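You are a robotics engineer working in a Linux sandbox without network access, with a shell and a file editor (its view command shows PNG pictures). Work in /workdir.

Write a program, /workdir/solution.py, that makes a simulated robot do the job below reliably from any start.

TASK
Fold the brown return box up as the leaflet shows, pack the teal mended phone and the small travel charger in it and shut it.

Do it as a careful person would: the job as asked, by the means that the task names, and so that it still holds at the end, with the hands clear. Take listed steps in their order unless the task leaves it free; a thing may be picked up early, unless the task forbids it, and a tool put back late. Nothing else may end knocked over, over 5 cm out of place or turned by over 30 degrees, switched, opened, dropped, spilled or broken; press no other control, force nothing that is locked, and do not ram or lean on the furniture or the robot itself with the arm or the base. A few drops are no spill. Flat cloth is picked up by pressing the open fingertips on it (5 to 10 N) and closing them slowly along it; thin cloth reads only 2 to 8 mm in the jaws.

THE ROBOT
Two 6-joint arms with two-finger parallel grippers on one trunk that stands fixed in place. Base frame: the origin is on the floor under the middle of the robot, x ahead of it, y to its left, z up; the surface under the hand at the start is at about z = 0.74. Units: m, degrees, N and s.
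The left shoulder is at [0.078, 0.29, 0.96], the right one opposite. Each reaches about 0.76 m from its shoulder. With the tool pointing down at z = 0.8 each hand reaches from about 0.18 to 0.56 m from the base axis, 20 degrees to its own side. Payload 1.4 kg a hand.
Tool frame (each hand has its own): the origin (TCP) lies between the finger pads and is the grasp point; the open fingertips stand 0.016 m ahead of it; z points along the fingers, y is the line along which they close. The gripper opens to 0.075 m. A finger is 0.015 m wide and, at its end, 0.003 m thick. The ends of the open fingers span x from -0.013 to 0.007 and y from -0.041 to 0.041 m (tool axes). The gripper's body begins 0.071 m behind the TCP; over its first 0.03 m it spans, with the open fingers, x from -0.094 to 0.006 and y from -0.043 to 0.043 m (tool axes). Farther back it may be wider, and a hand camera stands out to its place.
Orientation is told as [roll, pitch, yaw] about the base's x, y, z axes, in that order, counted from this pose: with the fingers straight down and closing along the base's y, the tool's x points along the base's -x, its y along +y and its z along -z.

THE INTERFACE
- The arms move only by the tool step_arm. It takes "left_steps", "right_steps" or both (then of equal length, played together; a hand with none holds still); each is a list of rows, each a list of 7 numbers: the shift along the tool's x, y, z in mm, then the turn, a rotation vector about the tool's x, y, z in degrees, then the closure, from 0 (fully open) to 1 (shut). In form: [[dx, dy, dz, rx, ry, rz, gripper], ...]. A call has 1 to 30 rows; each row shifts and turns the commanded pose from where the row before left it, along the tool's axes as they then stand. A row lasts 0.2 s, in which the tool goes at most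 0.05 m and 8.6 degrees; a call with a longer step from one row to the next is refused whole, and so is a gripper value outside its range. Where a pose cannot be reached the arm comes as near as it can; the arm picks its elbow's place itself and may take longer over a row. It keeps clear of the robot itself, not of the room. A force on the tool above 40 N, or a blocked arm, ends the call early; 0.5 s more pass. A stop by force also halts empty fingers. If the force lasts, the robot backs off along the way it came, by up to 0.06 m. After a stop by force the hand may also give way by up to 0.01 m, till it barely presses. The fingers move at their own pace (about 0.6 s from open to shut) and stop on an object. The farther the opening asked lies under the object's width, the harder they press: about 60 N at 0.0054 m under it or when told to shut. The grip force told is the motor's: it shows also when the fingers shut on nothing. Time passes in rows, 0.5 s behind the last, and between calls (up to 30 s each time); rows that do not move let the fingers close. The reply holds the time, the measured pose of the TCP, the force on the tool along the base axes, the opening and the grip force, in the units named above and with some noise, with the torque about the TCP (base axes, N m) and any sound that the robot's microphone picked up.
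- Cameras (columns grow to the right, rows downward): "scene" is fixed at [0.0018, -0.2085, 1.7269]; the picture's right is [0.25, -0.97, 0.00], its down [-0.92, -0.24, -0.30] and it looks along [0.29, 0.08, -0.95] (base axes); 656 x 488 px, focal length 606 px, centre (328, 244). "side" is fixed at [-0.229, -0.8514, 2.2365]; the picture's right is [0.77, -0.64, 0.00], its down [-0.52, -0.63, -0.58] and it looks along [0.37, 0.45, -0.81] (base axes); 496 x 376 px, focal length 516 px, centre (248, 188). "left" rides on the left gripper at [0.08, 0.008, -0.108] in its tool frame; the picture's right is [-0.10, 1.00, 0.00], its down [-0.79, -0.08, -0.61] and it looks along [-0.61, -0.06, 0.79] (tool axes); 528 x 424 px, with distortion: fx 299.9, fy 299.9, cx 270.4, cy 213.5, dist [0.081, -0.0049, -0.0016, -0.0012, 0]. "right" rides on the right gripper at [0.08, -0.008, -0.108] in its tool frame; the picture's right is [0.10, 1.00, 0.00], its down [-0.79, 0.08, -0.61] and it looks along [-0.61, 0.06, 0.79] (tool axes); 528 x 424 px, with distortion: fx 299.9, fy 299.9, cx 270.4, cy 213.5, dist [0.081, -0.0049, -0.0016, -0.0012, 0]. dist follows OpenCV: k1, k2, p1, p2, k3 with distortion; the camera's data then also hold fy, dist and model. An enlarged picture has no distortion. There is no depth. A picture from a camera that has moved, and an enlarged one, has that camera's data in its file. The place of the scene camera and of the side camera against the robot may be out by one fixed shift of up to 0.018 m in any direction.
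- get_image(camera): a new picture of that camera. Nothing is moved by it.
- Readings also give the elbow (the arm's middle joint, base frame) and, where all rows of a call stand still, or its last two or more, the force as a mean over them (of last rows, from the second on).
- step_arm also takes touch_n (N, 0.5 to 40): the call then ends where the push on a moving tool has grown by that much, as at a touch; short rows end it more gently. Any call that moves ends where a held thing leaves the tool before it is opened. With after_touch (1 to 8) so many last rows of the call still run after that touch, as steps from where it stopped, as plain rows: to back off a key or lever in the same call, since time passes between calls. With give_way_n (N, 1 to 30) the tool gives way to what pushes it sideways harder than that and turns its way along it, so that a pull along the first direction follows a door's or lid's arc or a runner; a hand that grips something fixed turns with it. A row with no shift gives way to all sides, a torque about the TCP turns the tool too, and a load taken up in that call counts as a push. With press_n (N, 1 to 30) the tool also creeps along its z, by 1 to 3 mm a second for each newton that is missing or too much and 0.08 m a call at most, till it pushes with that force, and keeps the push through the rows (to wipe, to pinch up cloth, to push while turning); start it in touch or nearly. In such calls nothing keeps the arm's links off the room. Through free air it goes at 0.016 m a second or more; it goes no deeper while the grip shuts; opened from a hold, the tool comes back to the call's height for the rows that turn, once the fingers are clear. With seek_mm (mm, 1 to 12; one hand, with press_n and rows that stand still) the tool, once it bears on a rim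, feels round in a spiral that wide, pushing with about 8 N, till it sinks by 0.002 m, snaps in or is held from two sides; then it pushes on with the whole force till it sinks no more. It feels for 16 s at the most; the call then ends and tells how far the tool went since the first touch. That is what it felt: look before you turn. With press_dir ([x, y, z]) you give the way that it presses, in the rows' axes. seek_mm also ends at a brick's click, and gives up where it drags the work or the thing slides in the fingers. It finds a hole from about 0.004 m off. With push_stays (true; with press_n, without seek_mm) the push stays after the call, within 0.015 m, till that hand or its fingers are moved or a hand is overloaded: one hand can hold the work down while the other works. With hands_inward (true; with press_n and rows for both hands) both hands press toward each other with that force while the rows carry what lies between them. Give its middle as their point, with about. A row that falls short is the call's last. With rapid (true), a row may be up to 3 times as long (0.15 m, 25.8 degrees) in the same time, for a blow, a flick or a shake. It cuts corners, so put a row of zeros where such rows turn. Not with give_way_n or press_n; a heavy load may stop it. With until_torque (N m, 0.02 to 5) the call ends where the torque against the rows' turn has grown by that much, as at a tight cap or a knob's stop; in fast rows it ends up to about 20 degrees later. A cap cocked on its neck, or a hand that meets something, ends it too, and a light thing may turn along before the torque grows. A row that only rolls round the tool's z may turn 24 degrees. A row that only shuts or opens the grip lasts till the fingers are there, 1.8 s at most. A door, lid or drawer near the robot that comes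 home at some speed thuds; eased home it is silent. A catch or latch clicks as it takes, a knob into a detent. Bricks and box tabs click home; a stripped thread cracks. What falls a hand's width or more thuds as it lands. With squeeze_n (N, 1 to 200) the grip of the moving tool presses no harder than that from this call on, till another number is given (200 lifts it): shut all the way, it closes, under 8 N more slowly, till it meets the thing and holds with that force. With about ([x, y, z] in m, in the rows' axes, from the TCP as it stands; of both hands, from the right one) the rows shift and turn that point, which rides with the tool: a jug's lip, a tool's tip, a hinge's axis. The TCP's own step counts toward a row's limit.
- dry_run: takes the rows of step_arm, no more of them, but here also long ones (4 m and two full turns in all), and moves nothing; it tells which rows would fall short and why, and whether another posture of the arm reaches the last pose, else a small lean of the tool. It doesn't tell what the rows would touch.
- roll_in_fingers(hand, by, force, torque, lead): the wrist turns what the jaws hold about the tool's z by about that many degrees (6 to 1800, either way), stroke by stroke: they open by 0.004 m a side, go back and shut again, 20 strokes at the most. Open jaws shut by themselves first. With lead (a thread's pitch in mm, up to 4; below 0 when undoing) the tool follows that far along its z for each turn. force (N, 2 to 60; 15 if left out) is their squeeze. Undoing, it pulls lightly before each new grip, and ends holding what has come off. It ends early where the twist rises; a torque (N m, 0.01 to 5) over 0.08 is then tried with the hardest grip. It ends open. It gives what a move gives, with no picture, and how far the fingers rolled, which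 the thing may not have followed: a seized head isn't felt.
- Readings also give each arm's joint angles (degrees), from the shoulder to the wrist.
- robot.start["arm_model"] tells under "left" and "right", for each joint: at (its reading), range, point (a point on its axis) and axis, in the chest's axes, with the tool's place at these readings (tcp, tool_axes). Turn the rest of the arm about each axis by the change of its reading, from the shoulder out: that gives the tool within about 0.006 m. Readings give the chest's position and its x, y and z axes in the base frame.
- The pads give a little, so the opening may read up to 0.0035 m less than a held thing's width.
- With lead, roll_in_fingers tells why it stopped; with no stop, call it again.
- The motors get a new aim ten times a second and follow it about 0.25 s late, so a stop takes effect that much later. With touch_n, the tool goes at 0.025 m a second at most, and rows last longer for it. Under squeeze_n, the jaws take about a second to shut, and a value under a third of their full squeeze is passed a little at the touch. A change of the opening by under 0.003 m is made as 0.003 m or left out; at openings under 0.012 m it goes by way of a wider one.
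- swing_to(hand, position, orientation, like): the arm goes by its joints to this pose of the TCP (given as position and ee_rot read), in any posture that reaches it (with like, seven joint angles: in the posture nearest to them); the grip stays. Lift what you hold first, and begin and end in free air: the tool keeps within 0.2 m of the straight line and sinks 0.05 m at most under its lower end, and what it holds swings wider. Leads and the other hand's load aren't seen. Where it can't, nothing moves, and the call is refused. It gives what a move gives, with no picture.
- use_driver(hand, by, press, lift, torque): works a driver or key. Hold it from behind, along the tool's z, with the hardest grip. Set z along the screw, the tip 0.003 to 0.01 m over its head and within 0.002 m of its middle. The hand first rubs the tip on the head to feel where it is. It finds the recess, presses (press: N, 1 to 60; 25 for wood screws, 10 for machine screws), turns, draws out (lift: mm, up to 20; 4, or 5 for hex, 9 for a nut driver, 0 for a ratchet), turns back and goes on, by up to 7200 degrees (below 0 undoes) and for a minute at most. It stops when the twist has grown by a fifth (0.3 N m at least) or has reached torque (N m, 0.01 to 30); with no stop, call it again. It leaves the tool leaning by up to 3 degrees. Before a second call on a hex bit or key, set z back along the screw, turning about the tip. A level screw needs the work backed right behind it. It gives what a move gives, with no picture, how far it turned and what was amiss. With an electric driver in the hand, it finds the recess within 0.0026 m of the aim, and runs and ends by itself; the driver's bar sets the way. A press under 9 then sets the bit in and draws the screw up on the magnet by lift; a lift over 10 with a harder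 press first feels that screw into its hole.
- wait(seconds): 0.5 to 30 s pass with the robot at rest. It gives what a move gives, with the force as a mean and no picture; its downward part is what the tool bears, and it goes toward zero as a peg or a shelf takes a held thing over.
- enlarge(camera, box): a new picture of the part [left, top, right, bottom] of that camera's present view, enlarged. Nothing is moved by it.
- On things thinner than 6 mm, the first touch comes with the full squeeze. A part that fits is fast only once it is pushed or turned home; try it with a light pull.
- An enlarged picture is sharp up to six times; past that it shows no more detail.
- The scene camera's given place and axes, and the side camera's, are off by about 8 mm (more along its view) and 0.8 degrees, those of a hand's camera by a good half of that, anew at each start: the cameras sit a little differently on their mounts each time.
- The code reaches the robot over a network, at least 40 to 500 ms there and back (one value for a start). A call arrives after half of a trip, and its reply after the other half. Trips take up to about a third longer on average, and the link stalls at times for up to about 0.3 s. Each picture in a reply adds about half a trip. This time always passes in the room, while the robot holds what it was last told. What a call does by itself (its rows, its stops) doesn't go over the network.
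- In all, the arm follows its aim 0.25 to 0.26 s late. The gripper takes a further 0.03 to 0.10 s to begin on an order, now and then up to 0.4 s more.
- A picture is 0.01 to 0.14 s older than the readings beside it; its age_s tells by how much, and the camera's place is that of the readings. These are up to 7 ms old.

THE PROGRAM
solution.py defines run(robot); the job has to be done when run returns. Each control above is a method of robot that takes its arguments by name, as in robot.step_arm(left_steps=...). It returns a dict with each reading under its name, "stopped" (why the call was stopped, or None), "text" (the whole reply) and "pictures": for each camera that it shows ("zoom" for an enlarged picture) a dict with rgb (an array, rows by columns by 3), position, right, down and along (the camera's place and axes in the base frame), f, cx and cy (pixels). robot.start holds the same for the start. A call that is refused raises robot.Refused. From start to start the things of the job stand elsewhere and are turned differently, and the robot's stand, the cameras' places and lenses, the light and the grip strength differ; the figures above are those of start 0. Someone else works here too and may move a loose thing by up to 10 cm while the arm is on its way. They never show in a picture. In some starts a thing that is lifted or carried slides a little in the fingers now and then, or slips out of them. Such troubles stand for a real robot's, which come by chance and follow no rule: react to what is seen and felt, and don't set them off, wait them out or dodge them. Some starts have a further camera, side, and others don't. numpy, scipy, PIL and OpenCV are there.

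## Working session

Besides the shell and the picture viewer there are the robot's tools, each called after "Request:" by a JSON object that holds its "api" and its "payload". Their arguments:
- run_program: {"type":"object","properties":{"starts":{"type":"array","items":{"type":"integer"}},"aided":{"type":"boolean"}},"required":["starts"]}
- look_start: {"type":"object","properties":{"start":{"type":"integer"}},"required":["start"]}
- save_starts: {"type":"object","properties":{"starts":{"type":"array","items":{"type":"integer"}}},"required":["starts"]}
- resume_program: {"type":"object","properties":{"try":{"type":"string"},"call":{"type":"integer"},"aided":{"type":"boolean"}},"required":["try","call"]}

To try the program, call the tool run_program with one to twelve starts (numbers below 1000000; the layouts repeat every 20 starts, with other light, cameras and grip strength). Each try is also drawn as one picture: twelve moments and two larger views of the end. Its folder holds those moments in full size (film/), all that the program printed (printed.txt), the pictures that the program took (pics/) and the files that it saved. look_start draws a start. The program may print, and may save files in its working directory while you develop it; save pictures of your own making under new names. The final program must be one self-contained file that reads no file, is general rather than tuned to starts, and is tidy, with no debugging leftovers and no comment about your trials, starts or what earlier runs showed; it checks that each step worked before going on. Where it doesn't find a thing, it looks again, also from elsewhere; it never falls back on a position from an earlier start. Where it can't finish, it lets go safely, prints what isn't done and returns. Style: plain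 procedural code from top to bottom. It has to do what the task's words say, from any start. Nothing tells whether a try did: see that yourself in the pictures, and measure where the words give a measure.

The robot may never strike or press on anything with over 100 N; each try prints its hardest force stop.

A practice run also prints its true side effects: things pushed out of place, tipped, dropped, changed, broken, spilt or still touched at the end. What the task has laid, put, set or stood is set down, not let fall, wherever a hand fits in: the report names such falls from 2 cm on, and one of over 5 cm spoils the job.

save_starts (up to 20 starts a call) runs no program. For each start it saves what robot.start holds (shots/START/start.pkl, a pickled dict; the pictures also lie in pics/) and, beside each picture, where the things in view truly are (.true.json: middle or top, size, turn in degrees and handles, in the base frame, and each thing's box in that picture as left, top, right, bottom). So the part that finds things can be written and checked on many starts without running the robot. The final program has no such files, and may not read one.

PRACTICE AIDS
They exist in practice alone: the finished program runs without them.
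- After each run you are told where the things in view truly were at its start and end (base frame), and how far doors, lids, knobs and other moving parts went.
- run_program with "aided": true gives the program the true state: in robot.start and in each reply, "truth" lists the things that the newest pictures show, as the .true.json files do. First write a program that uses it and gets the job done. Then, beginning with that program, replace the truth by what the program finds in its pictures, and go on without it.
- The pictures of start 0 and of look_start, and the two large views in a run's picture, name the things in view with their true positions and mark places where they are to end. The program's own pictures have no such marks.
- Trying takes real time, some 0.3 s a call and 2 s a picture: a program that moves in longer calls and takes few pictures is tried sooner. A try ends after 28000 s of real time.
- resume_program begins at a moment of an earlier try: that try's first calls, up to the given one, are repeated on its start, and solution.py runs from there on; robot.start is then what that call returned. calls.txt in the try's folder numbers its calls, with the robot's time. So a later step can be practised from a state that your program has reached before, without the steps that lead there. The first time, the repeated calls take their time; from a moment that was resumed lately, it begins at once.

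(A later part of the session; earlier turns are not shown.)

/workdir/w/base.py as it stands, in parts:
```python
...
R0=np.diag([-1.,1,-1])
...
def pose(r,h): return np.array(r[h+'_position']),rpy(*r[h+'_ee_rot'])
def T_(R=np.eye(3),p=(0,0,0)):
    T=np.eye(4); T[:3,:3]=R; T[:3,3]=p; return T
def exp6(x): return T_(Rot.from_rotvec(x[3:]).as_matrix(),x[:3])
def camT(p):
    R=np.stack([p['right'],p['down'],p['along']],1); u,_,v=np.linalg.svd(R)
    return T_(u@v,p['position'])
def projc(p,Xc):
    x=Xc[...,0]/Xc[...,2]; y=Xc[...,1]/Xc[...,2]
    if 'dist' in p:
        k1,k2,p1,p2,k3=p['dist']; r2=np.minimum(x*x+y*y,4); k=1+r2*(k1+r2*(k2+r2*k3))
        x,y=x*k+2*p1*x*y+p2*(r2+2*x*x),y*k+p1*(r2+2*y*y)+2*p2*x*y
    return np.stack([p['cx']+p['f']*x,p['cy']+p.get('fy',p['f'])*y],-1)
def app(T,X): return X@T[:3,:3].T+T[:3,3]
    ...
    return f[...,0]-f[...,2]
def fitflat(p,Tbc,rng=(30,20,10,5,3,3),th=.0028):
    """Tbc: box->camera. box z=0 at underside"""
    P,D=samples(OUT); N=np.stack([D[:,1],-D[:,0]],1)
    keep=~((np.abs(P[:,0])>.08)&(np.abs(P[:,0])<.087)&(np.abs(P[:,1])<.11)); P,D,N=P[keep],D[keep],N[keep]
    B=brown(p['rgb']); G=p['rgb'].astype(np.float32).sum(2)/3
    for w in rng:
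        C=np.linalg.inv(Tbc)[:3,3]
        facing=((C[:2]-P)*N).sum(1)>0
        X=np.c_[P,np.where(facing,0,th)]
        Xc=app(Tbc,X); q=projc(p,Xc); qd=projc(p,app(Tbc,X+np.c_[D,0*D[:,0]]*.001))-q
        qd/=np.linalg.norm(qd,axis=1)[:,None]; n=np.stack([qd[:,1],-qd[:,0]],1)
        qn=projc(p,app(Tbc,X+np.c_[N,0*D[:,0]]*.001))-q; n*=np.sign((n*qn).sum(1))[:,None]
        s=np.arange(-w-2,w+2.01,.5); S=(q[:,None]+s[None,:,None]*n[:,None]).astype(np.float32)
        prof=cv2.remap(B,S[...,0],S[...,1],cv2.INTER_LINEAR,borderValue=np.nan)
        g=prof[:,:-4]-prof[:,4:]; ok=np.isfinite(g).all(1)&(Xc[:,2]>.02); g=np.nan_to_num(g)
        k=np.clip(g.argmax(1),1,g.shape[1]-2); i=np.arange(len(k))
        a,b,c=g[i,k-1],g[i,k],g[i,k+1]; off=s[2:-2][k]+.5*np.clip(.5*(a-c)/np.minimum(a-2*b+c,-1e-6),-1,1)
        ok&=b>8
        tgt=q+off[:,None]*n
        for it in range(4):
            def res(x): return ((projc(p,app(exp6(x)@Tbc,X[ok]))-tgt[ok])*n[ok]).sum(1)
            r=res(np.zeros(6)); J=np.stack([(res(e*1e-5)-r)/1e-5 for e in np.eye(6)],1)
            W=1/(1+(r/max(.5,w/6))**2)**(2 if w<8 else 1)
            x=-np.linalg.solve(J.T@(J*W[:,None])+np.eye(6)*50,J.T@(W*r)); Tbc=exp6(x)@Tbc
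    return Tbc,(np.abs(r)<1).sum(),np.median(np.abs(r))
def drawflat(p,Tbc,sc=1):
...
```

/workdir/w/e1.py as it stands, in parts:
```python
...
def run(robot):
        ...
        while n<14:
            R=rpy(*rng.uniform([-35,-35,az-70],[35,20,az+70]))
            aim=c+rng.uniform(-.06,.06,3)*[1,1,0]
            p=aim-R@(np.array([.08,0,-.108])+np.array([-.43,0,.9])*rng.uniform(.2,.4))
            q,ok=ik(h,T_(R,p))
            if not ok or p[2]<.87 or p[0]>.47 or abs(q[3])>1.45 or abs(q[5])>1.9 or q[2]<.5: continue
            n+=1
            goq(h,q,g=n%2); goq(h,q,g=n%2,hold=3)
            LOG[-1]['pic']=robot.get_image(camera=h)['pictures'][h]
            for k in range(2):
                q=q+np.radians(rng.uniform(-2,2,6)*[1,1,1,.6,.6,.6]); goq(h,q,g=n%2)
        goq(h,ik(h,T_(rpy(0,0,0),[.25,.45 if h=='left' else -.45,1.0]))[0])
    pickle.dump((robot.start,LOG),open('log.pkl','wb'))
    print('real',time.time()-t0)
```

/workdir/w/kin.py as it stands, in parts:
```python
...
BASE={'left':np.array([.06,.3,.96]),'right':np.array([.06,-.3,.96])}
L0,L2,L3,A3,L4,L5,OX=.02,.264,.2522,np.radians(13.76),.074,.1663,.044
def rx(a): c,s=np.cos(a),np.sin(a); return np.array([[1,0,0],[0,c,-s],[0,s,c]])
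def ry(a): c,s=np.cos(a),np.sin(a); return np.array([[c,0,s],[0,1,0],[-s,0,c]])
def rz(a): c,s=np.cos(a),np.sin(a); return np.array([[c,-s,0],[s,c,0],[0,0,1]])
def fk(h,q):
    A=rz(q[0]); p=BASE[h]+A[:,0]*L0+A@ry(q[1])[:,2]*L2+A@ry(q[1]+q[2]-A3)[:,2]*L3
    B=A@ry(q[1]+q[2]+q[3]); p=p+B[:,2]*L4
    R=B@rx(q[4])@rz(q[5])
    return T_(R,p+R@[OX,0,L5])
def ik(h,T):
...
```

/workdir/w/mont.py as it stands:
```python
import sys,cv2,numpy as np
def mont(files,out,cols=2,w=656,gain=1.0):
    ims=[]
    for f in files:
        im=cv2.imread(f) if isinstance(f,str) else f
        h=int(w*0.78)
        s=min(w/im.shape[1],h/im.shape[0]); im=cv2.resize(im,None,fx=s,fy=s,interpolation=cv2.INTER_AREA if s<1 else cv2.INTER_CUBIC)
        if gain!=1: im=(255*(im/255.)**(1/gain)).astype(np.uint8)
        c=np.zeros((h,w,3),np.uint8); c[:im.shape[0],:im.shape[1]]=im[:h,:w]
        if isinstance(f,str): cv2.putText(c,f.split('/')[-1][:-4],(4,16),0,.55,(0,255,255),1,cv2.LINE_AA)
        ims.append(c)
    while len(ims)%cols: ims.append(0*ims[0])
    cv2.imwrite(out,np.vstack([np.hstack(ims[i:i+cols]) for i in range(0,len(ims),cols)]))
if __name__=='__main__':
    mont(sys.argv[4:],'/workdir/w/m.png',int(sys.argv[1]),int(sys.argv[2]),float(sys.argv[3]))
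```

View /workdir/w/m.png

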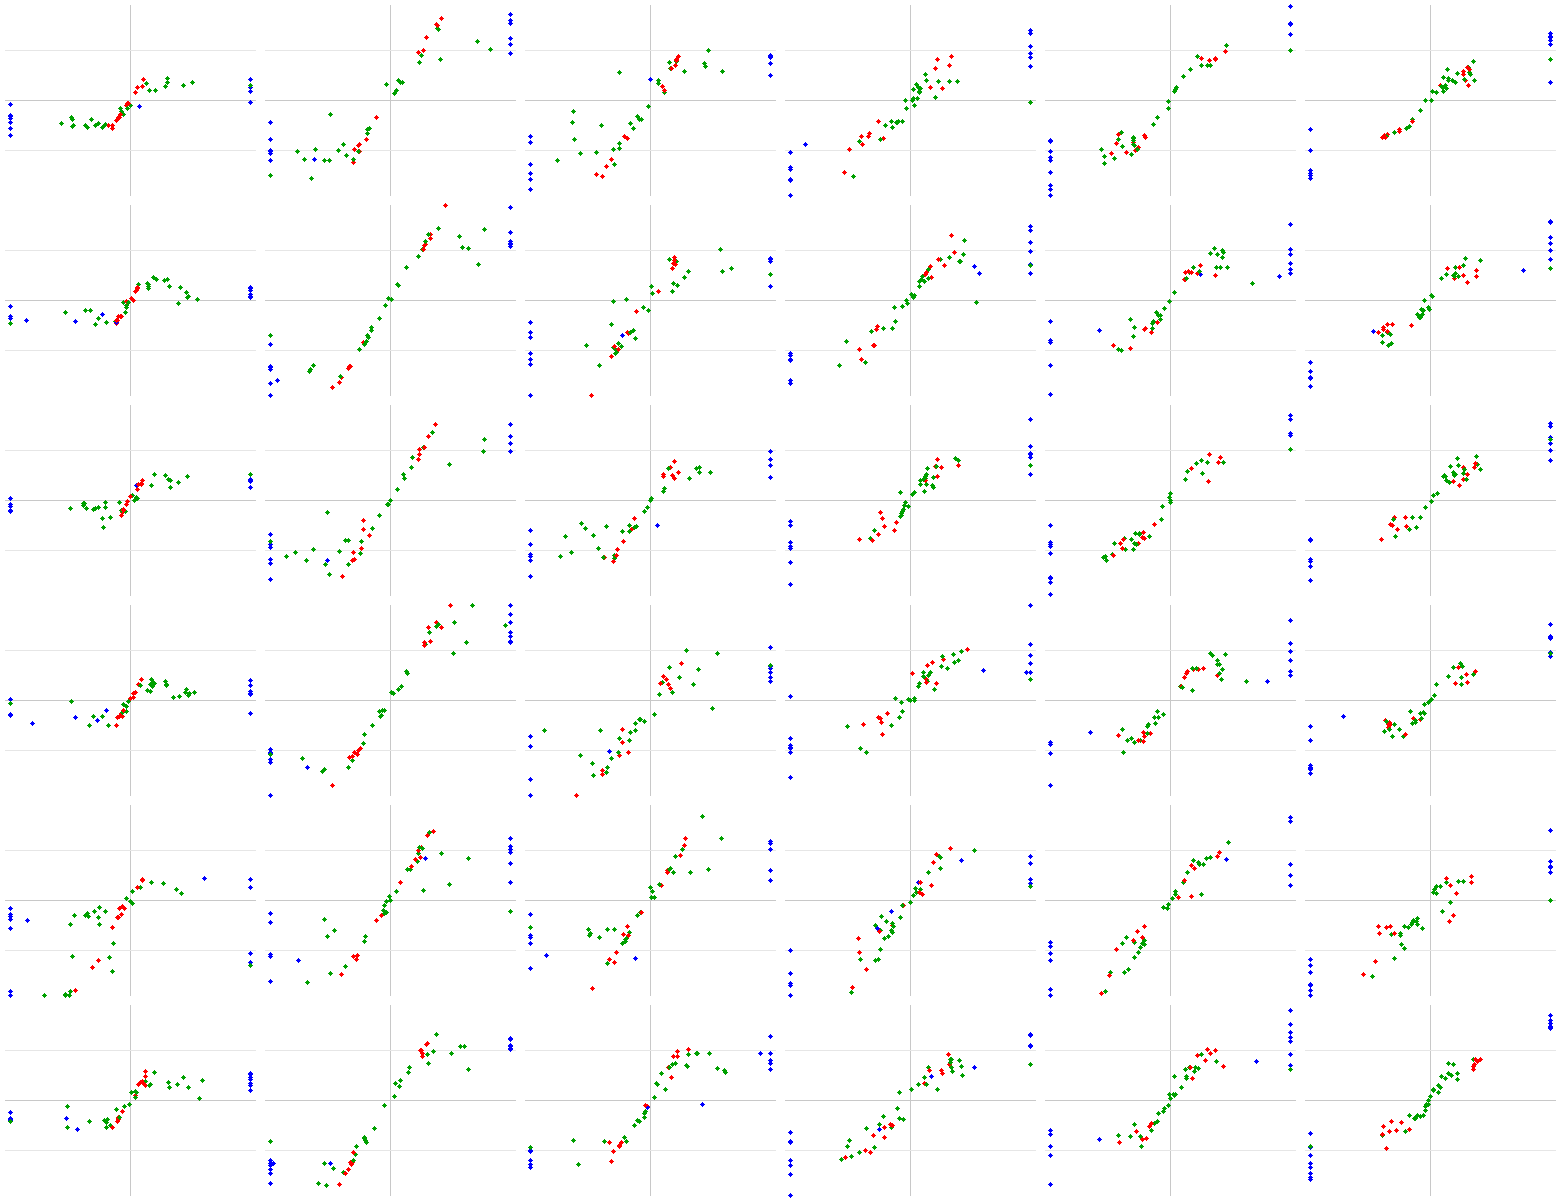

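```bash
cd /workdir; cat > w/t4.py <<'EOF'
import sys; sys.path.insert(0,'w')
from kin import *
st,LOG=pickle.load(open(f'runs/004_start15/log.pkl','rb'))
ims=[]
for h in('left','right'):
    for g in(0,1):
        P=[l['pic']['rgb'] for l in LOG if 'pic' in l and l['h']==h and (l['r'][h+'_width']<.03)==g]
        m=np.mean(P,0)[...,::-1]; m=(255*(m/255)**.6).astype(np.uint8)
        m=cv2.resize(m,None,fx=1.5,fy=1.5,interpolation=cv2.INTER_CUBIC)
        for x in range(0,528,50): cv2.line(m,(int(x*1.5),0),(int(x*1.5),8),(0,0,255)); cv2.putText(m,str(x),(int(x*1.5),20),0,.4,(0,0,255))
        for x in range(0,424,50): cv2.line(m,(0,int(x*1.5)),(8,int(x*1.5)),(0,0,255)); cv2.putText(m,str(x),(10,int(x*1.5)),0,.4,(0,0,255))
        ims.append(m)
cv2.imwrite('w/m.png',np.vstack([np.hstack(ims[:2]),np.hstack(ims[2:])]))
for s in range(0,20,3):
    st=pickle.load(open(f'shots/{s}/start.pkl','rb'))
    for h in('left','right'):
        p=st['pictures'][h]; E=np.linalg.inv(T_(*pose(st,h)[::-1]))@camT(p)
        print(s,h,np.round(E[:3,3]*1000,1),np.round(Rot.from_matrix(E[:3,:3]).as_euler('zyx',degrees=True),1),p['f'],p['fy'],p['cx'],p['cy'],p['dist'])
EOF
python3 w/t4.py
```

```text
0 left [  79.8    8.  -107.4] [ 97.  -37.5   4.2] 299.9 299.9 270.4 213.5 [ 0.081  -0.0049 -0.0016 -0.0012  0.    ]
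0 right [  79.9   -8.7 -107.4] [ 82.9 -37.5  -4.4] 299.9 299.9 270.4 213.5 [ 0.081  -0.0049 -0.0016 -0.0012  0.    ]
3 left [  79.9    7.7 -107.2] [ 97.2 -37.5   4.4] 299.9 299.9 270.4 213.5 [ 0.081  -0.0049 -0.0016 -0.0012  0.    ]
3 right [  80.4   -7.6 -107.4] [ 83.  -37.5  -4.3] 299.9 299.9 270.4 213.5 [ 0.081  -0.0049 -0.0016 -0.0012  0.    ]
6 left [  79.8    8.  -107.1] [ 97.2 -37.6   4.4] 299.9 299.9 270.4 213.5 [ 0.081  -0.0049 -0.0016 -0.0012  0.    ]
6 right [  78.8   -7.8 -107.3] [ 83.  -37.6  -4.3] 299.9 299.9 270.4 213.5 [ 0.081  -0.0049 -0.0016 -0.0012  0.    ]
9 left [  79.9    8.3 -107.3] [ 97.2 -37.7   4.4] 299.9 299.9 270.4 213.5 [ 0.081  -0.0049 -0.0016 -0.0012  0.    ]
9 right [  80.2   -7.2 -107.2] [ 83.1 -37.7  -4.3] 299.9 299.9 270.4 213.5 [ 0.081  -0.0049 -0.0016 -0.0012  0.    ]
12 left [  80.     7.8 -107.2] [ 97.2 -37.5   4.5] 299.9 299.9 270.4 213.5 [ 0.081  -0.0049 -0.0016 -0.0012  0.    ]
12 right [  79.1   -7.9 -107. ] [ 83.2 -37.6  -4.1] 299.9 299.9 270.4 213.5 [ 0.081  -0.0049 -0.0016 -0.0012  0.    ]
15 left [  79.8    8.  -107.1] [ 97.1 -37.6   4.3] 299.9 299.9 270.4 213.5 [ 0.081  -0.0049 -0.0016 -0.0012  0.    ]
15 right [  80.3   -9.1 -107. ] [ 82.9 -37.5  -4.5] 299.9 299.9 270.4 213.5 [ 0.081  -0.0049 -0.0016 -0.0012  0.    ]
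18 left [  79.7    7.6 -107.2] [ 97.1 -37.5   4.3] 299.9 299.9 270.4 213.5 [ 0.081  -0.0049 -0.0016 -0.0012  0.    ]
18 right [  79.3   -7.2 -107. ] [ 83.  -37.6  -4.3] 299.9 299.9 270.4 213.5 [ 0.081  -0.0049 -0.0016 -0.0012  0.    ]
```

View /workdir/w/m.png

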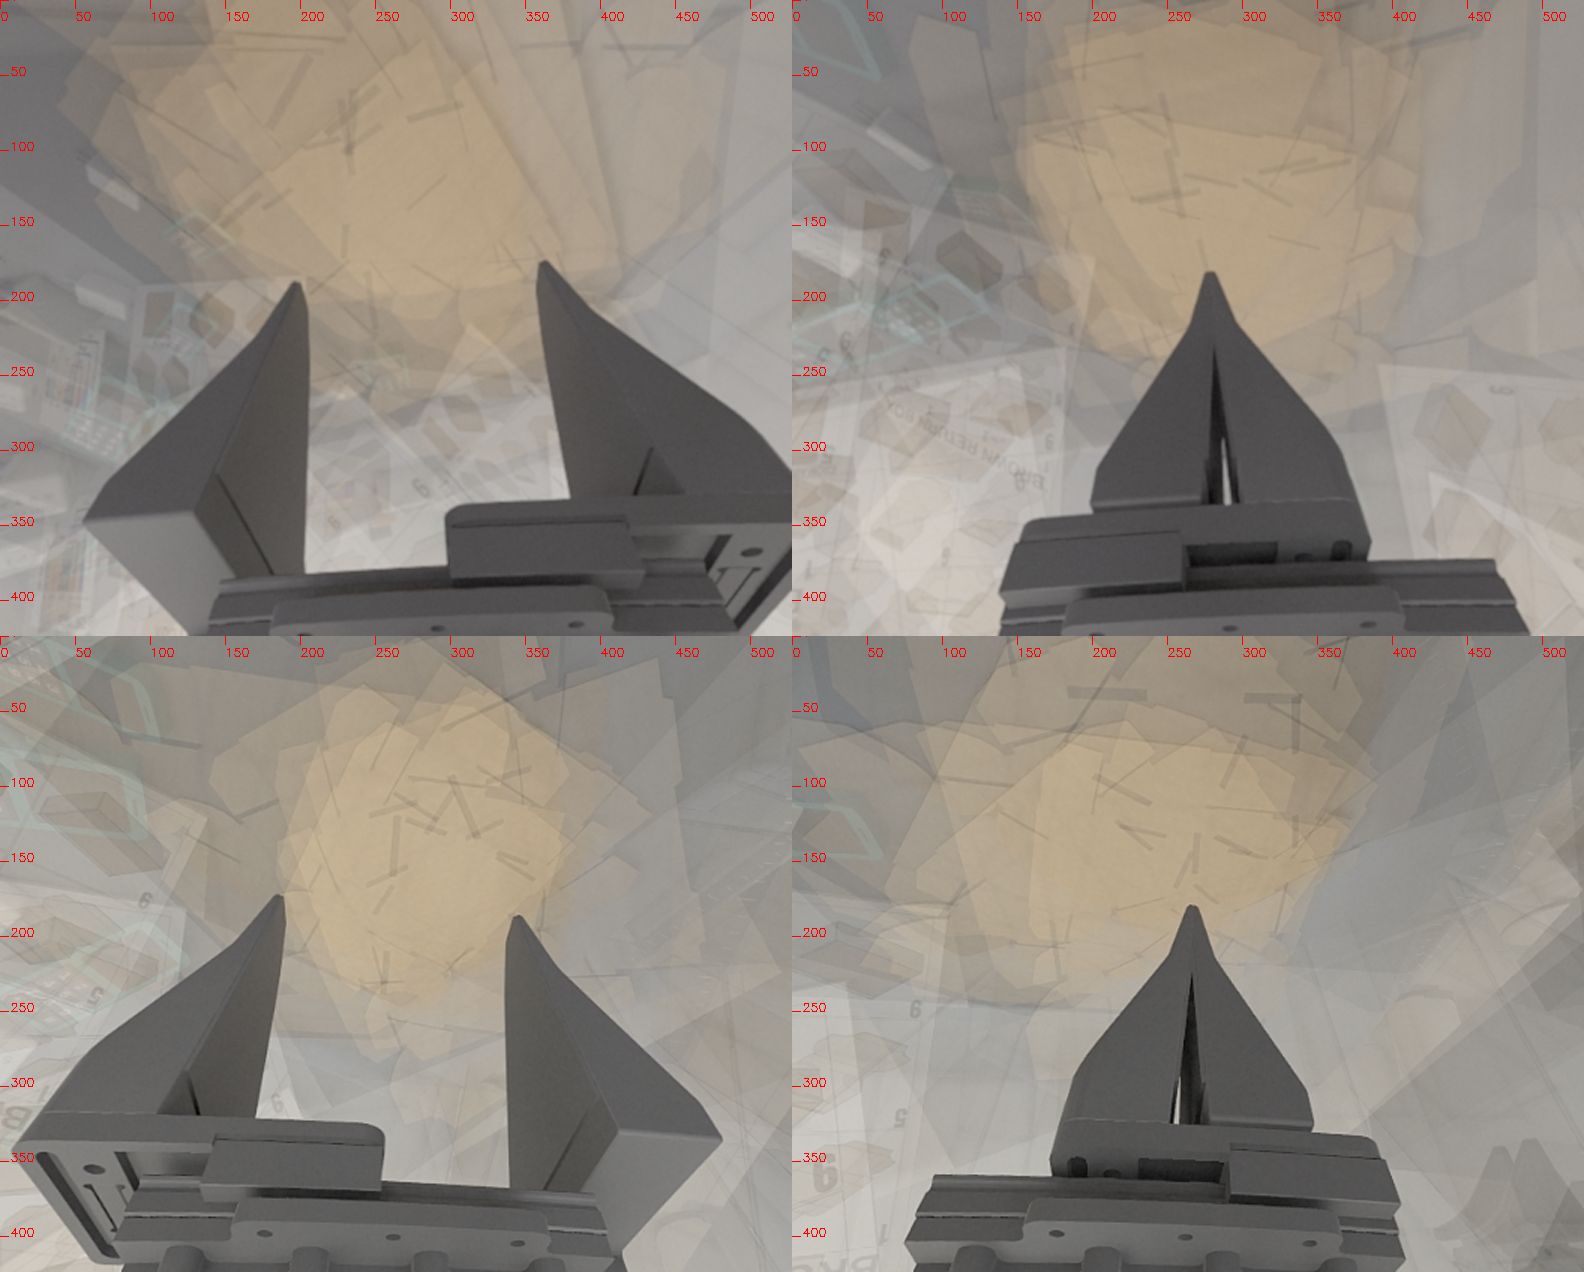

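```bash
cd /workdir; python3 - <<'EOF'
s=open('w/base.py').read()
s=s.replace("def fitflat(p,Tbc,rng=(30,20,10,5,3,3),th=.0028):","def fitflat(p,Tbc,rng=(30,20,10,5,3,3),th=.0028,mask=None):")
s=s.replace("    for w in rng:\n","    if mask is not None: B[mask]=np.nan\n    for w in rng:\n")
s=s.replace("ok=np.isfinite(g).all(1)&","ok=np.isfinite(g[:,g.shape[1]//2])&")
s=s.replace("return Tbc,(np.abs(r)<1).sum(),np.median(np.abs(r))","return Tbc,(np.abs(r)<1).sum(),np.median(np.abs(r)),(X[ok][np.abs(r)<1],tgt[ok][np.abs(r)<1],n[ok][np.abs(r)<1])")
open('w/base.py','w').write(s)
EOF
cat > w/t5.py <<'EOF'
import sys; sys.path.insert(0,'w')
from kin import *
from mont import mont
np.set_printoptions(suppress=True,precision=2,linewidth=170)
DATA={}
for s in (0,15,6):
  st,LOG=pickle.load(open(f'runs/004_start{s}/log.pkl','rb'))
  b=[t for t in st['truth'] if t['name']=='brown return box'][0]
  Tb=T_(rz(np.radians(b['yaw'])),[*b['centre'][:2],.746])
  for h in('left','right'):
    M={}
    for g in(0,1):
        P=[l['pic']['rgb'] for l in LOG if 'pic' in l and l['h']==h and (l['r'][h+'_width']<.03)==g]
        m=(np.max(P,0)[...,0]<125).astype(np.uint8); m[:160]=0; M[g]=cv2.dilate(m,np.ones((9,9)))>0
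    D=[];ims=[]
    for l in LOG:
        if 'pic' not in l or l['h']!=h: continue
        p=l['pic']; Tc=camT(p); r=l['r']; Th=T_(*pose(r,h)[::-1])
        Tbc,n,m,obs=fitflat(p,np.linalg.inv(Tc)@Tb,mask=M[int(r[h+'_width']<.03)])
        Tht=Tb@np.linalg.inv(Tbc)@np.linalg.inv(Tc)@Th; E=np.linalg.inv(Th)@Tht
        if s==0 or len(D)<3: print(s,h,n,round(m,2),'tcp',(Tht[:3,3]-Th[:3,3])*1000,'tool',E[:3,3]*1000,np.degrees(Rot.from_matrix(E[:3,:3]).as_rotvec()),np.degrees(ik(h,Th)[0]).round())
        if n>60 and m<.25: D.append(dict(q=ik(h,Th)[0],qc=l['qc'],obs=obs,p={k:v for k,v in p.items() if k!='rgb'},E=np.linalg.inv(Th)@Tc,Tbc=Tbc))
    DATA[s,h]=(Tb,D)
pickle.dump(DATA,open('w/cal.pkl','wb'))
EOF
python3 w/t5.py
```

```text
0 left 216 0.11 tcp [ 0.52  6.92 -1.37] tool [-3.5   6.12 -0.52] [-3.45  0.68 -1.9 ] [-19.  -2. 126.  33.   9. -48.]
0 left 153 0.09 tcp [3.81 3.68 6.4 ] tool [-1.23  4.43 -6.91] [-1.06  3.01 -1.99] [-17.  45.  62.  74.   6.  15.]
0 left 233 0.12 tcp [2.04 8.64 1.27] tool [-5.14  7.35 -0.27] [-3.6   0.38 -1.  ] [-34.  -2. 124.  39. -13. -51.]
0 left 143 0.07 tcp [7.01 5.99 5.03] tool [-0.94 10.36 -1.48] [-1.94  3.21 -0.81] [-43.  53.  53.  73. -20.   2.]
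0 left 191 0.08 tcp [5.67 6.49 5.19] tool [ 7.93  6.15 -0.72] [ 0.61  3.65 -0.3 ] [-53.  21. 102.  54. -28.  43.]
0 left 187 0.1 tcp [-0.62  4.7   0.4 ] tool [ 4.02  0.6  -2.47] [ 1.72  3.24 -2.58] [-14.  12. 117.  31.  21.  60.]
0 left 201 0.07 tcp [3.6  8.25 4.05] tool [-2.52  8.04 -5.15] [-2.44  2.36 -2.17] [-24.  19.  93.  61.   7. -14.]
0 left 190 0.07 tcp [0.62 2.32 1.88] tool [-0.59  1.24 -2.72] [-0.88  3.13 -3.26] [ -1.  18. 107.  45.  33.  16.]
0 left 189 0.1 tcp [5.33 8.71 4.13] tool [-5.96  9.14 -1.49] [-3.52  0.9  -1.02] [-42.  26.  94.  55. -15. -41.]
0 left 195 0.1 tcp [1.02 2.06 3.94] tool [-0.56  1.16 -4.38] [-0.4   3.29 -2.43] [-4. 27. 82. 69. 18. 26.]
0 left 193 0.09 tcp [5.44 4.6  7.35] tool [ 6.77  5.44 -5.42] [ 1.3   3.32 -1.09] [-38.  38.  81.  66. -15.  57.]
0 left 163 0.1 tcp [5.42 6.4  5.26] tool [ 6.89  7.1  -0.41] [ 0.31  3.6  -0.02] [-49.  30.  99.  48. -30.  38.]
0 left 244 0.16 tcp [-0.18  6.32 -6.29] tool [2.09 8.48 1.76] [-2.67  1.57 -2.05] [-15. -26. 158.  13.  20. -22.]
0 left 207 0.13 tcp [7.86 5.86 6.31] tool [-5.79 10.1   0.45] [-3.46  0.6  -0.39] [-57.  24. 101.  63. -34. -37.]
0 right 193 0.11 tcp [ 1.18 -0.35 -4.91] tool [ 0.82 -2.22  4.47] [ 0.31 -1.26 -0.51] [ 33.  26.  94.  35. -12.  16.]
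0 right 288 0.13 tcp [ 1.17 -1.06 -5.54] tool [ 0.66 -2.93  4.91] [ 0.35 -1.4  -0.3 ] [ 36.  17.  97.  47. -11.  19.]
0 right 190 0.08 tcp [ 1.02  2.28 -5.07] tool [-1.99 -0.07  5.29] [0.62 0.39 0.08] [ 58.  43.  51.  74.  11. -48.]
0 right 205 0.12 tcp [-1.54  1.02 -6.95] tool [-0.02 -2.77  6.64] [-0.18 -1.63 -0.62] [ 31.  24.  92.  51. -26.  59.]
0 right 265 0.11 tcp [ 1.35  0.19 -4.41] tool [ 1.08 -1.22  4.32] [ 0.78 -0.07 -0.05] [ 37.  29.  84.  54. -12. -46.]
0 right 203 0.1 tcp [-0.4   0.62 -6.94] tool [ 0.4  -1.84  6.72] [-0.23 -1.62 -0.58] [ 37.  26.  82.  56. -12.  58.]
0 right 299 0.14 tcp [ 1.52 -1.81 -6.06] tool [ 2.14 -3.9   4.73] [ 0.44 -1.05 -0.39] [ 44.  24. 102.  24.  -9.  16.]
0 right 252 0.11 tcp [ 1.49 -0.84 -5.53] tool [ 0.97 -0.09  5.71] [ 0.26 -1.68 -0.01] [62. 36. 67. 69. 23. 41.]
0 right 138 0.12 tcp [ 0.91  1.19 -5.87] tool [-0.96 -1.47  5.8 ] [ 0.32 -1.47 -0.24] [ 32.  55.  51.  59. -22.  40.]
0 right 199 0.16 tcp [ 2.   -0.67 -6.05] tool [0.95 0.24 6.33] [ 0.83 -0.75 -0.01] [55. 44. 70. 52. 21. -0.]
0 right 267 0.12 tcp [-0.91 -0.04 -6.88] tool [ 2.97 -0.92  6.2 ] [ 0.01 -1.79 -0.64] [56. 20. 89. 52.  7. 46.]
0 right 191 0.09 tcp [ 0.49  2.91 -5.56] tool [-3.41  0.76  5.23] [ 0.94 -0.16  0.02] [ 55.  60.  38.  82.  12. -30.]
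0 right 251 0.11 tcp [-0.14 -0.38 -6.07] tool [ 2.54 -1.16  5.41] [ 0.69 -0.94 -0.72] [ 45.  15. 103.  40.  -9.   3.]
0 right 209 0.09 tcp [ 0.03  3.72 -3.79] tool [-2.84 -0.49  4.47] [ 0.27  0.48 -0.27] [ 45.  38.  64.  65.  -4. -64.]
15 left 224 0.11 tcp [-1.59 -3.18  1.08] tool [ 2.71 -2.48 -0.56] [-0.96 -2.02  2.23] [-19.  -4. 129.  33.  10. -48.]
15 left 195 0.1 tcp [-2.67 -5.47  1.08] tool [-0.75 -6.12 -0.47] [-2.49 -0.68  2.41] [-19.  43.  67.  73.   5.  15.]
15 left 235 0.12 tcp [-2.57 -4.77  1.4 ] tool [ 3.28 -3.9  -2.31] [-0.74 -2.23  1.91] [-35.  -4. 127.  39. -13. -52.]
15 right 260 0.13 tcp [-4.81 -3.93  1.21] tool [ 4.67  3.4  -2.59] [ 1.23  0.9  -0.63] [ 30.  54.  41.  74. -25. -35.]
15 right 256 0.09 tcp [-5.49 -1.95  1.47] tool [ 5.31  0.65 -2.73] [ 1.33 -0.43 -0.57] [ 37.  15.  99.  48. -12.  19.]
15 right 195 0.07 tcp [-2.8  -2.15  3.03] tool [ 1.36  2.29 -3.81] [ 0.85  1.56 -0.42] [ 59.  40.  57.  71.  11. -48.]
6 left 184 0.09 tcp [ 3.24 -9.05 -0.83] tool [-9.29  1.42  2.16] [-1.67 -0.04  2.4 ] [-12.  32.  74.  82.  14.  66.]
6 left 184 0.09 tcp [ 7.44 -2.65 -4.99] tool [-8.7  -1.59  3.  ] [ 0.5  -1.33  1.64] [-26.  35.  76.  83.  -6. -15.]
6 left 192 0.09 tcp [ 5.16 -1.03 -1.53] tool [-4.62 -1.91  2.23] [ 0.16 -1.18  2.55] [-15.  12.  98.  61.  16. -33.]
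6 right 200 0.09 tcp [-10.79  -3.94   4.45] tool [11.18 -0.62 -5.13] [-1.27 -2.99 -4.79] [ 38.  41.  78.  44. -24.  37.]
6 right 306 0.07 tcp [-9.47 -4.16  5.37] tool [ 7.65  2.77 -8.35] [-0.8  -3.65 -3.56] [ 47.   8. 109.  37.  -7.  20.]
6 right 309 0.13 tcp [-7.03 -2.36  7.99] tool [  2.06   2.02 -10.51] [ 0.91 -3.51 -2.22] [ 56.  30.  92.  36.  17. -10.]
```

```bash
cd /workdir; cat > w/t6.py <<'EOF'
import sys; sys.path.insert(0,'w')
from kin import *
from scipy.optimize import least_squares
np.set_printoptions(suppress=True,precision=2,linewidth=200)
DATA=pickle.load(open('w/cal.pkl','rb'))
def grav(q):
    a,b,c=np.sin(q[1]),np.sin(q[1]+q[2]-A3),np.sin(q[1]+q[2]+q[3])
    t4=9.8*1.2*(.074+.07*np.cos(q[4]))*c; t3=t4+9.8*.252*b*1.9; t2=t3+9.8*.264*a*3.0
    t5=9.8*.8*.08*np.sin(q[4])*-np.cos(q[1]+q[2]+q[3])
    return np.array([0,t2,t3,t4,t5,0])
def fk2(h,q,dl):
    A=rz(q[0]); p=BASE[h]+A[:,0]*L0+A@ry(q[1])[:,2]*(L2+dl[0])+A@ry(q[1]+q[2]-A3)[:,2]*(L3+dl[1])
    B=A@ry(q[1]+q[2]+q[3]); p=p+B[:,2]*(L4+dl[2])
    R=B@rx(q[4])@rz(q[5])
    return T_(R,p+R@[OX,0,L5])
d=np.radians(1)
G={'off':[d*3]*6,'cam':[.004]*3+[d*.5]*3,'box':[.0005,.0005,.0002,1e-5,1e-5,.3*d],'grav':[1e-6,.1*d,.1*d,d,d,1e-6],'back':[.3*d]*6,'len':[.002]*3,'base':[.003]*3+[d*.5]*3,'gain':[.02]*6,'s1':[d]*6,'c1':[d]*6}
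for use in (['off','cam','box'],['off','cam','box','grav'],['off','cam','box','grav','back'],['off','cam','box','grav','back','base'],['off','cam','box','grav','back','len'],['off','cam','box','grav','back','gain']):
  print(use)
  for (s,h),(Tb,D) in DATA.items():
    E=D[0]['E']; Em=np.mean([x['E'] for x in D],0); u,_,v=np.linalg.svd(Em[:3,:3]); Em[:3,:3]=u@v
    def un(x):
        P={k:np.zeros(len(v)) for k,v in G.items()}; i=0
        for k in use: P[k]=x[i:i+len(G[k])]*G[k]; i+=len(G[k])
        return P
    def cam(P,o):
        q=o['q']+P['off']+P['grav']*grav(o['q'])+P['back']*np.tanh((o['qc']-o['q'])/(.2*d))+P['gain']*o['q']
        B=T_(p=BASE[h])
        return B@exp6(P['base'])@np.linalg.inv(B)@fk2(h,q,P['len'])@Em@exp6(P['cam'])
    def errs(x):
        P=un(x); out=[]
        for o in D:
            Tm=cam(P,o)@np.linalg.inv(Em); Tt=Tb@exp6(P['box'])@np.linalg.inv(o['Tbc'])@np.linalg.inv(Em)
            out.append([*(Tm[:3,3]-Tt[:3,3])*1000,*np.degrees(Rot.from_matrix(Tm[:3,:3]@Tt[:3,:3].T).as_rotvec())])
        return np.array(out)
    x=least_squares(lambda x:np.r_[(errs(x)/[.4,.4,.4,.1,.1,.1]).ravel(),x],np.zeros(sum(len(G[k]) for k in use))).x
    P=un(x)
    print(s,h,len(D),'rms',errs(x).std(0),*[f"{k}={np.round(P[k]*({'cam':[1000]*3+[1/d]*3,'base':[1000]*3+[1/d]*3,'len':1000,'gain':100}.get(k,1/d)*np.ones(len(P[k]))),2)}" for k in (use[-1:] if len(use)>4 else use) if k!='box'])
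EOF
python3 w/t6.py
```

```text
['off', 'cam', 'box']
0 left 14 rms [1.12 1.07 1.32 0.17 0.3  0.17] off=[ 0.26  0.05  0.3   2.49 -1.9  -1.38] cam=[ 1.41  4.57 -1.62  0.18 -0.02 -0.12]
0 right 14 rms [0.95 0.92 1.09 0.14 0.13 0.22] off=[ 0.35 -0.19  1.3  -1.59  1.13 -0.07] cam=[-0.88 -1.55  1.97 -0.47  0.25  0.23]
15 left 14 rms [0.73 0.84 0.93 0.21 0.19 0.15] off=[-1.02 -0.52  1.23 -1.83 -1.92  1.16] cam=[-5.    0.89 -2.78  0.02  0.24  0.44]
15 right 14 rms [1.23 0.9  0.59 0.13 0.13 0.18] off=[ 0.36 -0.07  0.89 -0.81  1.24 -0.91] cam=[ 3.21  2.34 -6.02  0.18 -0.06 -0.21]
6 left 13 rms [0.96 0.75 0.59 0.22 0.18 0.19] off=[-0.47 -0.35  0.91 -1.86 -0.21  2.44] cam=[0.54 5.84 3.29 0.11 0.04 0.1 ]
6 right 14 rms [1.26 0.64 1.08 0.15 0.15 0.22] off=[ 0.98 -0.31  1.26 -4.06  0.12 -3.43] cam=[ -1.34  -1.3  -14.73  -0.53  -0.21  -0.21]
['off', 'cam', 'box', 'grav']
0 left 14 rms [0.98 1.09 1.35 0.08 0.33 0.15] off=[ 0.3   0.4   1.04  2.47 -1.9  -1.24] cam=[ 1.4   4.47 -1.39  0.21 -0.07 -0.15] grav=[ 0.   -0.02 -0.23  0.52  0.81  0.  ]
0 right 14 rms [1.01 0.87 1.06 0.12 0.11 0.22] off=[ 0.37 -0.68  2.12 -1.7   1.15 -0.01] cam=[-0.89 -1.38  1.83 -0.47  0.24  0.22] grav=[-0.    0.04 -0.11 -0.01  0.22  0.  ]
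15 left 14 rms [0.73 0.79 0.85 0.15 0.15 0.13] off=[-1.02 -0.79  2.28 -1.98 -1.89  1.22] cam=[-4.83  1.17 -3.19  0.06  0.25  0.44] grav=[-0.    0.03 -0.21  0.36  0.77  0.  ]
15 right 14 rms [1.25 0.89 0.6  0.13 0.12 0.18] off=[ 0.36 -0.18  1.02 -0.84  1.24 -0.92] cam=[ 3.22  2.27 -5.9   0.18 -0.06 -0.21] grav=[-0.    0.01 -0.03  0.14  0.05  0.  ]
6 left 13 rms [0.7  0.89 0.52 0.18 0.12 0.19] off=[-0.49 -0.46  1.19 -1.69 -0.29  2.44] cam=[ 0.59  5.08  3.88  0.15 -0.02  0.05] grav=[ 0.    0.02 -0.11  0.7   0.34  0.  ]
6 right 14 rms [1.3  0.65 0.72 0.15 0.18 0.22] off=[ 1.   -1.52  1.3  -4.13  0.16 -3.39] cam=[ -1.35  -1.65 -14.36  -0.52  -0.19  -0.2 ] grav=[ 0.    0.11  0.06  0.14 -0.16  0.  ]
['off', 'cam', 'box', 'grav', 'back']
0 left 14 rms [0.95 0.95 1.48 0.11 0.28 0.1 ] back=[-0.23 -0.03  0.08 -0.02 -0.1  -0.06]
0 right 14 rms [0.63 0.48 0.88 0.11 0.09 0.13] back=[-0.2  -0.06  0.06  0.05 -0.08 -0.13]
15 left 14 rms [0.69 0.54 0.89 0.14 0.13 0.08] back=[-0.15 -0.12 -0.08  0.02 -0.09 -0.06]
15 right 14 rms [0.84 0.44 0.55 0.12 0.11 0.1 ] back=[-0.23 -0.04  0.01  0.05 -0.1  -0.09]
6 left 13 rms [0.75 0.66 0.57 0.17 0.11 0.15] back=[-0.13 -0.08 -0.09 -0.04 -0.04 -0.02]
6 right 14 rms [1.05 0.51 0.64 0.14 0.14 0.13] back=[-0.17 -0.07 -0.07  0.04 -0.05 -0.18]
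['off', 'cam', 'box', 'grav', 'back', 'base']
0 left 14 rms [0.49 0.61 0.43 0.06 0.17 0.07] base=[13.67 -4.78 -6.1   0.15 -1.14  0.  ]
0 right 14 rms [0.35 0.24 0.27 0.07 0.07 0.07] base=[ 0.63 -0.6  -3.45 -0.09 -1.11  0.01]
15 left 14 rms [0.44 0.52 0.48 0.12 0.12 0.06] base=[-1.59 -0.22 -2.02  0.01 -1.05 -0.02]
15 right 14 rms [0.58 0.43 0.42 0.08 0.07 0.07] base=[-1.93  2.89 -4.78  0.17 -0.89 -0.  ]
6 left 13 rms [0.44 0.52 0.47 0.12 0.07 0.12] base=[-4.66 -3.32 -5.37 -0.18 -0.99  0.  ]
6 right 14 rms [0.58 0.46 0.45 0.12 0.08 0.08] base=[-9.02 -4.1  -0.41  0.09 -0.87  0.01]
['off', 'cam', 'box', 'grav', 'back', 'len']
0 left 14 rms [0.63 0.95 0.84 0.11 0.18 0.12] len=[ 3.93 10.76 -0.34]
0 right 14 rms [0.58 0.53 0.87 0.1  0.09 0.13] len=[-0.02 -0.59  2.83]
15 left 14 rms [0.66 0.52 0.84 0.13 0.11 0.07] len=[0.46 0.36 3.49]
15 right 14 rms [0.67 0.48 0.55 0.09 0.08 0.1 ] len=[0.85 0.92 4.89]
6 left 13 rms [0.61 0.61 0.46 0.16 0.11 0.15] len=[0.28 1.1  4.71]
6 right 14 rms [0.94 0.45 0.64 0.11 0.11 0.13] len=[-0.68 -2.78  5.43]
['off', 'cam', 'box', 'grav', 'back', 'gain']
0 left 14 rms [0.97 0.85 0.98 0.15 0.28 0.09] gain=[-0.79  2.19  3.37  3.73 -0.75  0.2 ]
0 right 14 rms [0.53 0.51 0.85 0.09 0.09 0.13] gain=[ 0.74  0.06 -0.42  0.53  0.58 -0.14]
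15 left 14 rms [0.62 0.57 0.78 0.14 0.13 0.07] gain=[-0.14  2.38  0.21  1.34  0.79  0.03]
15 right 14 rms [0.69 0.41 0.55 0.1  0.1  0.12] gain=[ 0.84  0.05  0.36  1.    0.29 -0.16]
6 left 13 rms [0.62 0.62 0.47 0.18 0.12 0.14] gain=[0.19 2.12 0.38 0.9  0.47 0.26]
6 right 14 rms [0.83 0.42 0.64 0.1  0.12 0.16] gain=[ 1.6   1.09 -0.89  0.11  0.36 -0.67]
```

```bash
cd /workdir; cat > w/t7.py <<'EOF'
import sys; sys.path.insert(0,'w')
from kin import *
np.set_printoptions(suppress=True,precision=2,linewidth=200)
def jac(h,q):
    T=fk(h,q); J=[]
    for e in np.eye(6):
        U=fk(h,q+e*1e-5); J.append(np.r_[U[:3,3]-T[:3,3],Rot.from_matrix(U[:3,:3]@T[:3,:3].T).as_rotvec()]/1e-5)
    return np.array(J).T
for s in(0,15,6):
    st,LOG=pickle.load(open(f'runs/004_start{s}/log.pkl','rb'))
    for h in('left','right'):
        L=[l for l in LOG if l['h']==h]; A=[];B=[]
        for l in L:
            q=ik(h,T_(*pose(l['r'],h)[::-1]))[0]
            A.append(q-l['qc']); B.append(jac(h,q).T@np.r_[l['r'][h+'_wrist_force'],l['r'][h+'_torque']])
        A=np.array(A);B=np.array(B)
        print(s,h,[(round(np.polyfit(A[:,j],B[:,j],1)[0],1),round(np.corrcoef(A[:,j],B[:,j])[0,1],2)) for j in range(6)].__repr__().replace('np.float64',''))
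EOF
python3 w/t7.py
cat > w/e1.py <<'EOF'
def run(robot):
    LOG=[]
    p=robot.start['pictures']['scene']; C=p['position']
    X=np.array([.33,.08,1.1]); d=(X-C)/np.linalg.norm(X-C)
    z=np.array([.6,-.8,0]); z-=d*(z@d); z/=np.linalg.norm(z); o=np.cross(d,z)
    def zoom(X,w):
        x,y=projc(p,app(np.linalg.inv(camT(p)),X))
        return robot.enlarge(camera='scene',box=[int(x-w),int(y-w*.74),int(x+w),int(y+w*.74)])['pictures']['zoom']
    for R,g in [(np.stack([o,d,z],1),1),(np.stack([d,-o,z],1),1),(np.stack([d,-o,z],1),0),(np.stack([-o,-d,z],1),1)]:
        e=Rot.from_matrix(R@R0).as_euler('xyz',degrees=True)
        try: r=robot.swing_to(hand='left',position=X.tolist(),orientation=e.tolist())
        except robot.Refused as x: print(x); continue
        r=robot.step_arm(left_steps=[[0,0,0,0,0,0,g]]*4)
        print(e,r['left_ee_rot'],r['left_position'],r['left_joint angles'],r['left_width'])
        LOG.append((r,zoom(X-z*.02,55),zoom(X-z*.12,160)))
    pickle.dump(LOG,open('log.pkl','wb'))
    print(open('/workdir/w/t7.py').read()[:20])
EOF
(cat w/base.py; grep -v "^from base" w/kin.py; cat w/e1.py) > solution.py
```

```text
0 left [((6.6), (0.17)), ((-1.2), (-0.07)), ((37.4), (0.87)), ((-20.5), (-0.65)), ((1.1), (0.18)), ((0.4), (0.11))]
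0 right [((5.9), (0.11)), ((-8.7), (-0.52)), ((46.2), (0.87)), ((-8.4), (-0.21)), ((2.0), (0.26)), ((2.5), (0.45))]
15 left [((6.9), (0.15)), ((-4.0), (-0.24)), ((43.7), (0.85)), ((-21.7), (-0.57)), ((0.6), (0.1)), ((1.7), (0.38))]
15 right [((11.7), (0.22)), ((-8.7), (-0.53)), ((39.4), (0.83)), ((-19.3), (-0.41)), ((2.0), (0.28)), ((1.7), (0.27))]
6 left [((3.1), (0.22)), ((-5.0), (-0.31)), ((32.6), (0.86)), ((-8.3), (-0.34)), ((0.0), (0.0)), ((1.6), (0.38))]
6 right [((12.8), (0.32)), ((-6.4), (-0.39)), ((42.8), (0.85)), ((-9.4), (-0.28)), ((0.4), (0.05)), ((1.8), (0.44))]
```

Request:
{"api": "run_program", "payload": {"starts": [4]}}

```text
start 4: the program ran to its end; ended at 10 s after 13 calls; force stops 0; side effects: none; picture: runs/005_start4/film.png
truly, at the start (base frame, m): brown return box middle [0.497, 0.166, 0.747], turned 90.0 degrees; teal mended phone middle [0.49, -0.159, 0.754], turned -164.0 degrees; brown return box inside top [0.495, 0.166, 0.749], turned 90.0 degrees; small travel charger middle [0.297, -0.114, 0.757], turned -117.0 degrees; brown return box right lid wing middle [0.336, 0.257, 0.747], turned to 0.0 degrees (shut 90.0, open 0.0); brown return box right back ear middle [0.416, 0.267, 0.747], turned to 0.0 degrees (shut 90.0, open 0.0); brown return box lid flap middle [0.268, 0.165, 0.747], turned to 0.0 degrees (shut 90.0, open 0.0); brown return box right side middle [0.496, 0.267, 0.747], turned to -0.0 degrees (shut 90.0, open 0.0); brown return box lid middle [0.339, 0.166, 0.747], turned to 0.0 degrees (shut 90.0, open 0.0); brown return box back wall middle [0.415, 0.166, 0.747], turned to 0.0 degrees (shut 90.0, open 0.0)
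truly, at the end (base frame, m): brown return box middle [0.497, 0.166, 0.747], turned 90.0 degrees; teal mended phone middle [0.49, -0.159, 0.754], turned -164.0 degrees; brown return box inside top [0.495, 0.166, 0.749], turned 90.0 degrees; small travel charger middle [0.297, -0.114, 0.757], turned -117.0 degrees; brown return box left lid wing middle [0.337, 0.074, 0.747], turned to 0.0 degrees (shut 90.0, open 0.0); brown return box left back ear middle [0.417, 0.065, 0.747], turned to 0.0 degrees (shut 90.0, open 0.0); brown return box lid middle [0.339, 0.166, 0.747], turned to 0.0 degrees (shut 90.0, open 0.0); brown return box lid flap middle [0.268, 0.165, 0.747], turned to 0.0 degrees (shut 90.0, open 0.0); brown return box back wall middle [0.415, 0.166, 0.747], turned to 0.0 degrees (shut 90.0, open 0.0); brown return box left side middle [0.497, 0.065, 0.747], turned to -0.0 degrees (shut 90.0, open 0.0); brown return box right lid wing middle [0.336, 0.257, 0.747], turned to 0.0 degrees (shut 90.0, open 0.0); brown return box right back ear middle [0.416, 0.267, 0.747], turned to 0.0 degrees (shut 90.0, open 0.0); brown return box left front ear middle [0.579, 0.066, 0.747], turned to -0.0 degrees (shut 90.0, open 0.0); brown return box right side middle [0.496, 0.267, 0.747], turned to -0.0 degrees (shut 90.0, open 0.0); black work board middle [0.509, -0.1, 0.743], turned -90.0 degrees; brown return box front wall middle [0.578, 0.167, 0.747], turned to -0.0 degrees (shut 90.0, open 0.0)
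truly, parts that move: brown return box right lid wing turns from 90 (shut) to 0 (open) degrees: 0 at the start, 0 to 0 on the way, 0 at the end; brown return box right back ear turns from 90 (shut) to 0 (open) degrees: 0 at the start, 0 to 0 on the way, 0 at the end; brown return box lid flap turns from 90 (shut) to 0 (open) degrees: 0 at the start, 0 to 0 on the way, 0 at the end; brown return box right side turns from 90 (shut) to 0 (open) degrees: -0 at the start, -0 to -0 on the way, -0 at the end; brown return box lid turns from 90 (shut) to 0 (open) degrees: 0 at the start, 0 to 0 on the way, 0 at the end; brown return box back wall turns from 90 (shut) to 0 (open) degrees: 0 at the start, 0 to 0 on the way, 0 at the end; brown return box left lid wing turns from 90 (shut) to 0 (open) degrees: 0 at the start, 0 to 0 on the way, 0 at the end; brown return box left back ear turns from 90 (shut) to 0 (open) degrees: 0 at the start, 0 to 0 on the way, 0 at the end
it found no way there; nothing moved
[ 123.33704282  -69.92180098 -178.13627113] [122.3, -70.0, -176.5] [0.3334, 0.0803, 1.1014] [27.1, -32.8, 0.0, 156.2, -45.4, 61.8, -11.4] 0.0
[ 123.33704282  -69.92180098 -178.13627113] [123.0, -69.8, -177.4] [0.3323, 0.0803, 1.1019] [27.2, -32.8, 0.0, 156.4, -46.0, 61.7, -11.2] 0.075
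[ 101.35809941   16.66723355 -143.13010235] [101.3, 16.3, -143.6] [0.3309, 0.0791, 1.1033] [36.5, -23.7, 0.0, 166.0, -63.8, 70.1, -102.6] 0.0
import sys; sys.path
```

```bash
cd /workdir; cat > w/t8.py <<'EOF'
import sys; sys.path.insert(0,'w')
from kin import *
LOG=pickle.load(open('runs/005_start4/log.pkl','rb'))
ims=[]
for k,(r,a,b) in enumerate(LOG):
    T=T_(*pose(r,'left')[::-1]); ax=0 if k==2 else 1
    row=[]
    for p,S,(z0,z1),(a0,a1) in((a,6,(-75,35),(-55,35) if ax==0 else (-45,45)),(b,2,(-290,40),(-150,120))):
        Z,A=np.meshgrid(np.arange(z0,z1,1/S),np.arange(a0,a1,1/S)); X=np.zeros(Z.shape+(3,)); X[...,2]=Z; X[...,ax]=A
        m=projc(p,app(np.linalg.inv(camT(p))@T,X/1000)).astype(np.float32)
        im=cv2.remap(p['rgb'][...,::-1],m[...,0],m[...,1],cv2.INTER_CUBIC); im=(255*(im/255)**.6).astype(np.uint8)
        st=10 if S==6 else 50
        for z in range(-300,50,st):
            for x in range(-150,150,st): cv2.circle(im,((z-z0)*S,(x-a0)*S),3 if z==0 and x==0 else 1,(0,0,255),-1)
        row.append(im)
    ims.append(np.hstack(row))
cv2.imwrite('w/m.png',np.vstack(ims))
EOF
python3 w/t8.py
```

```text
(no output)
```

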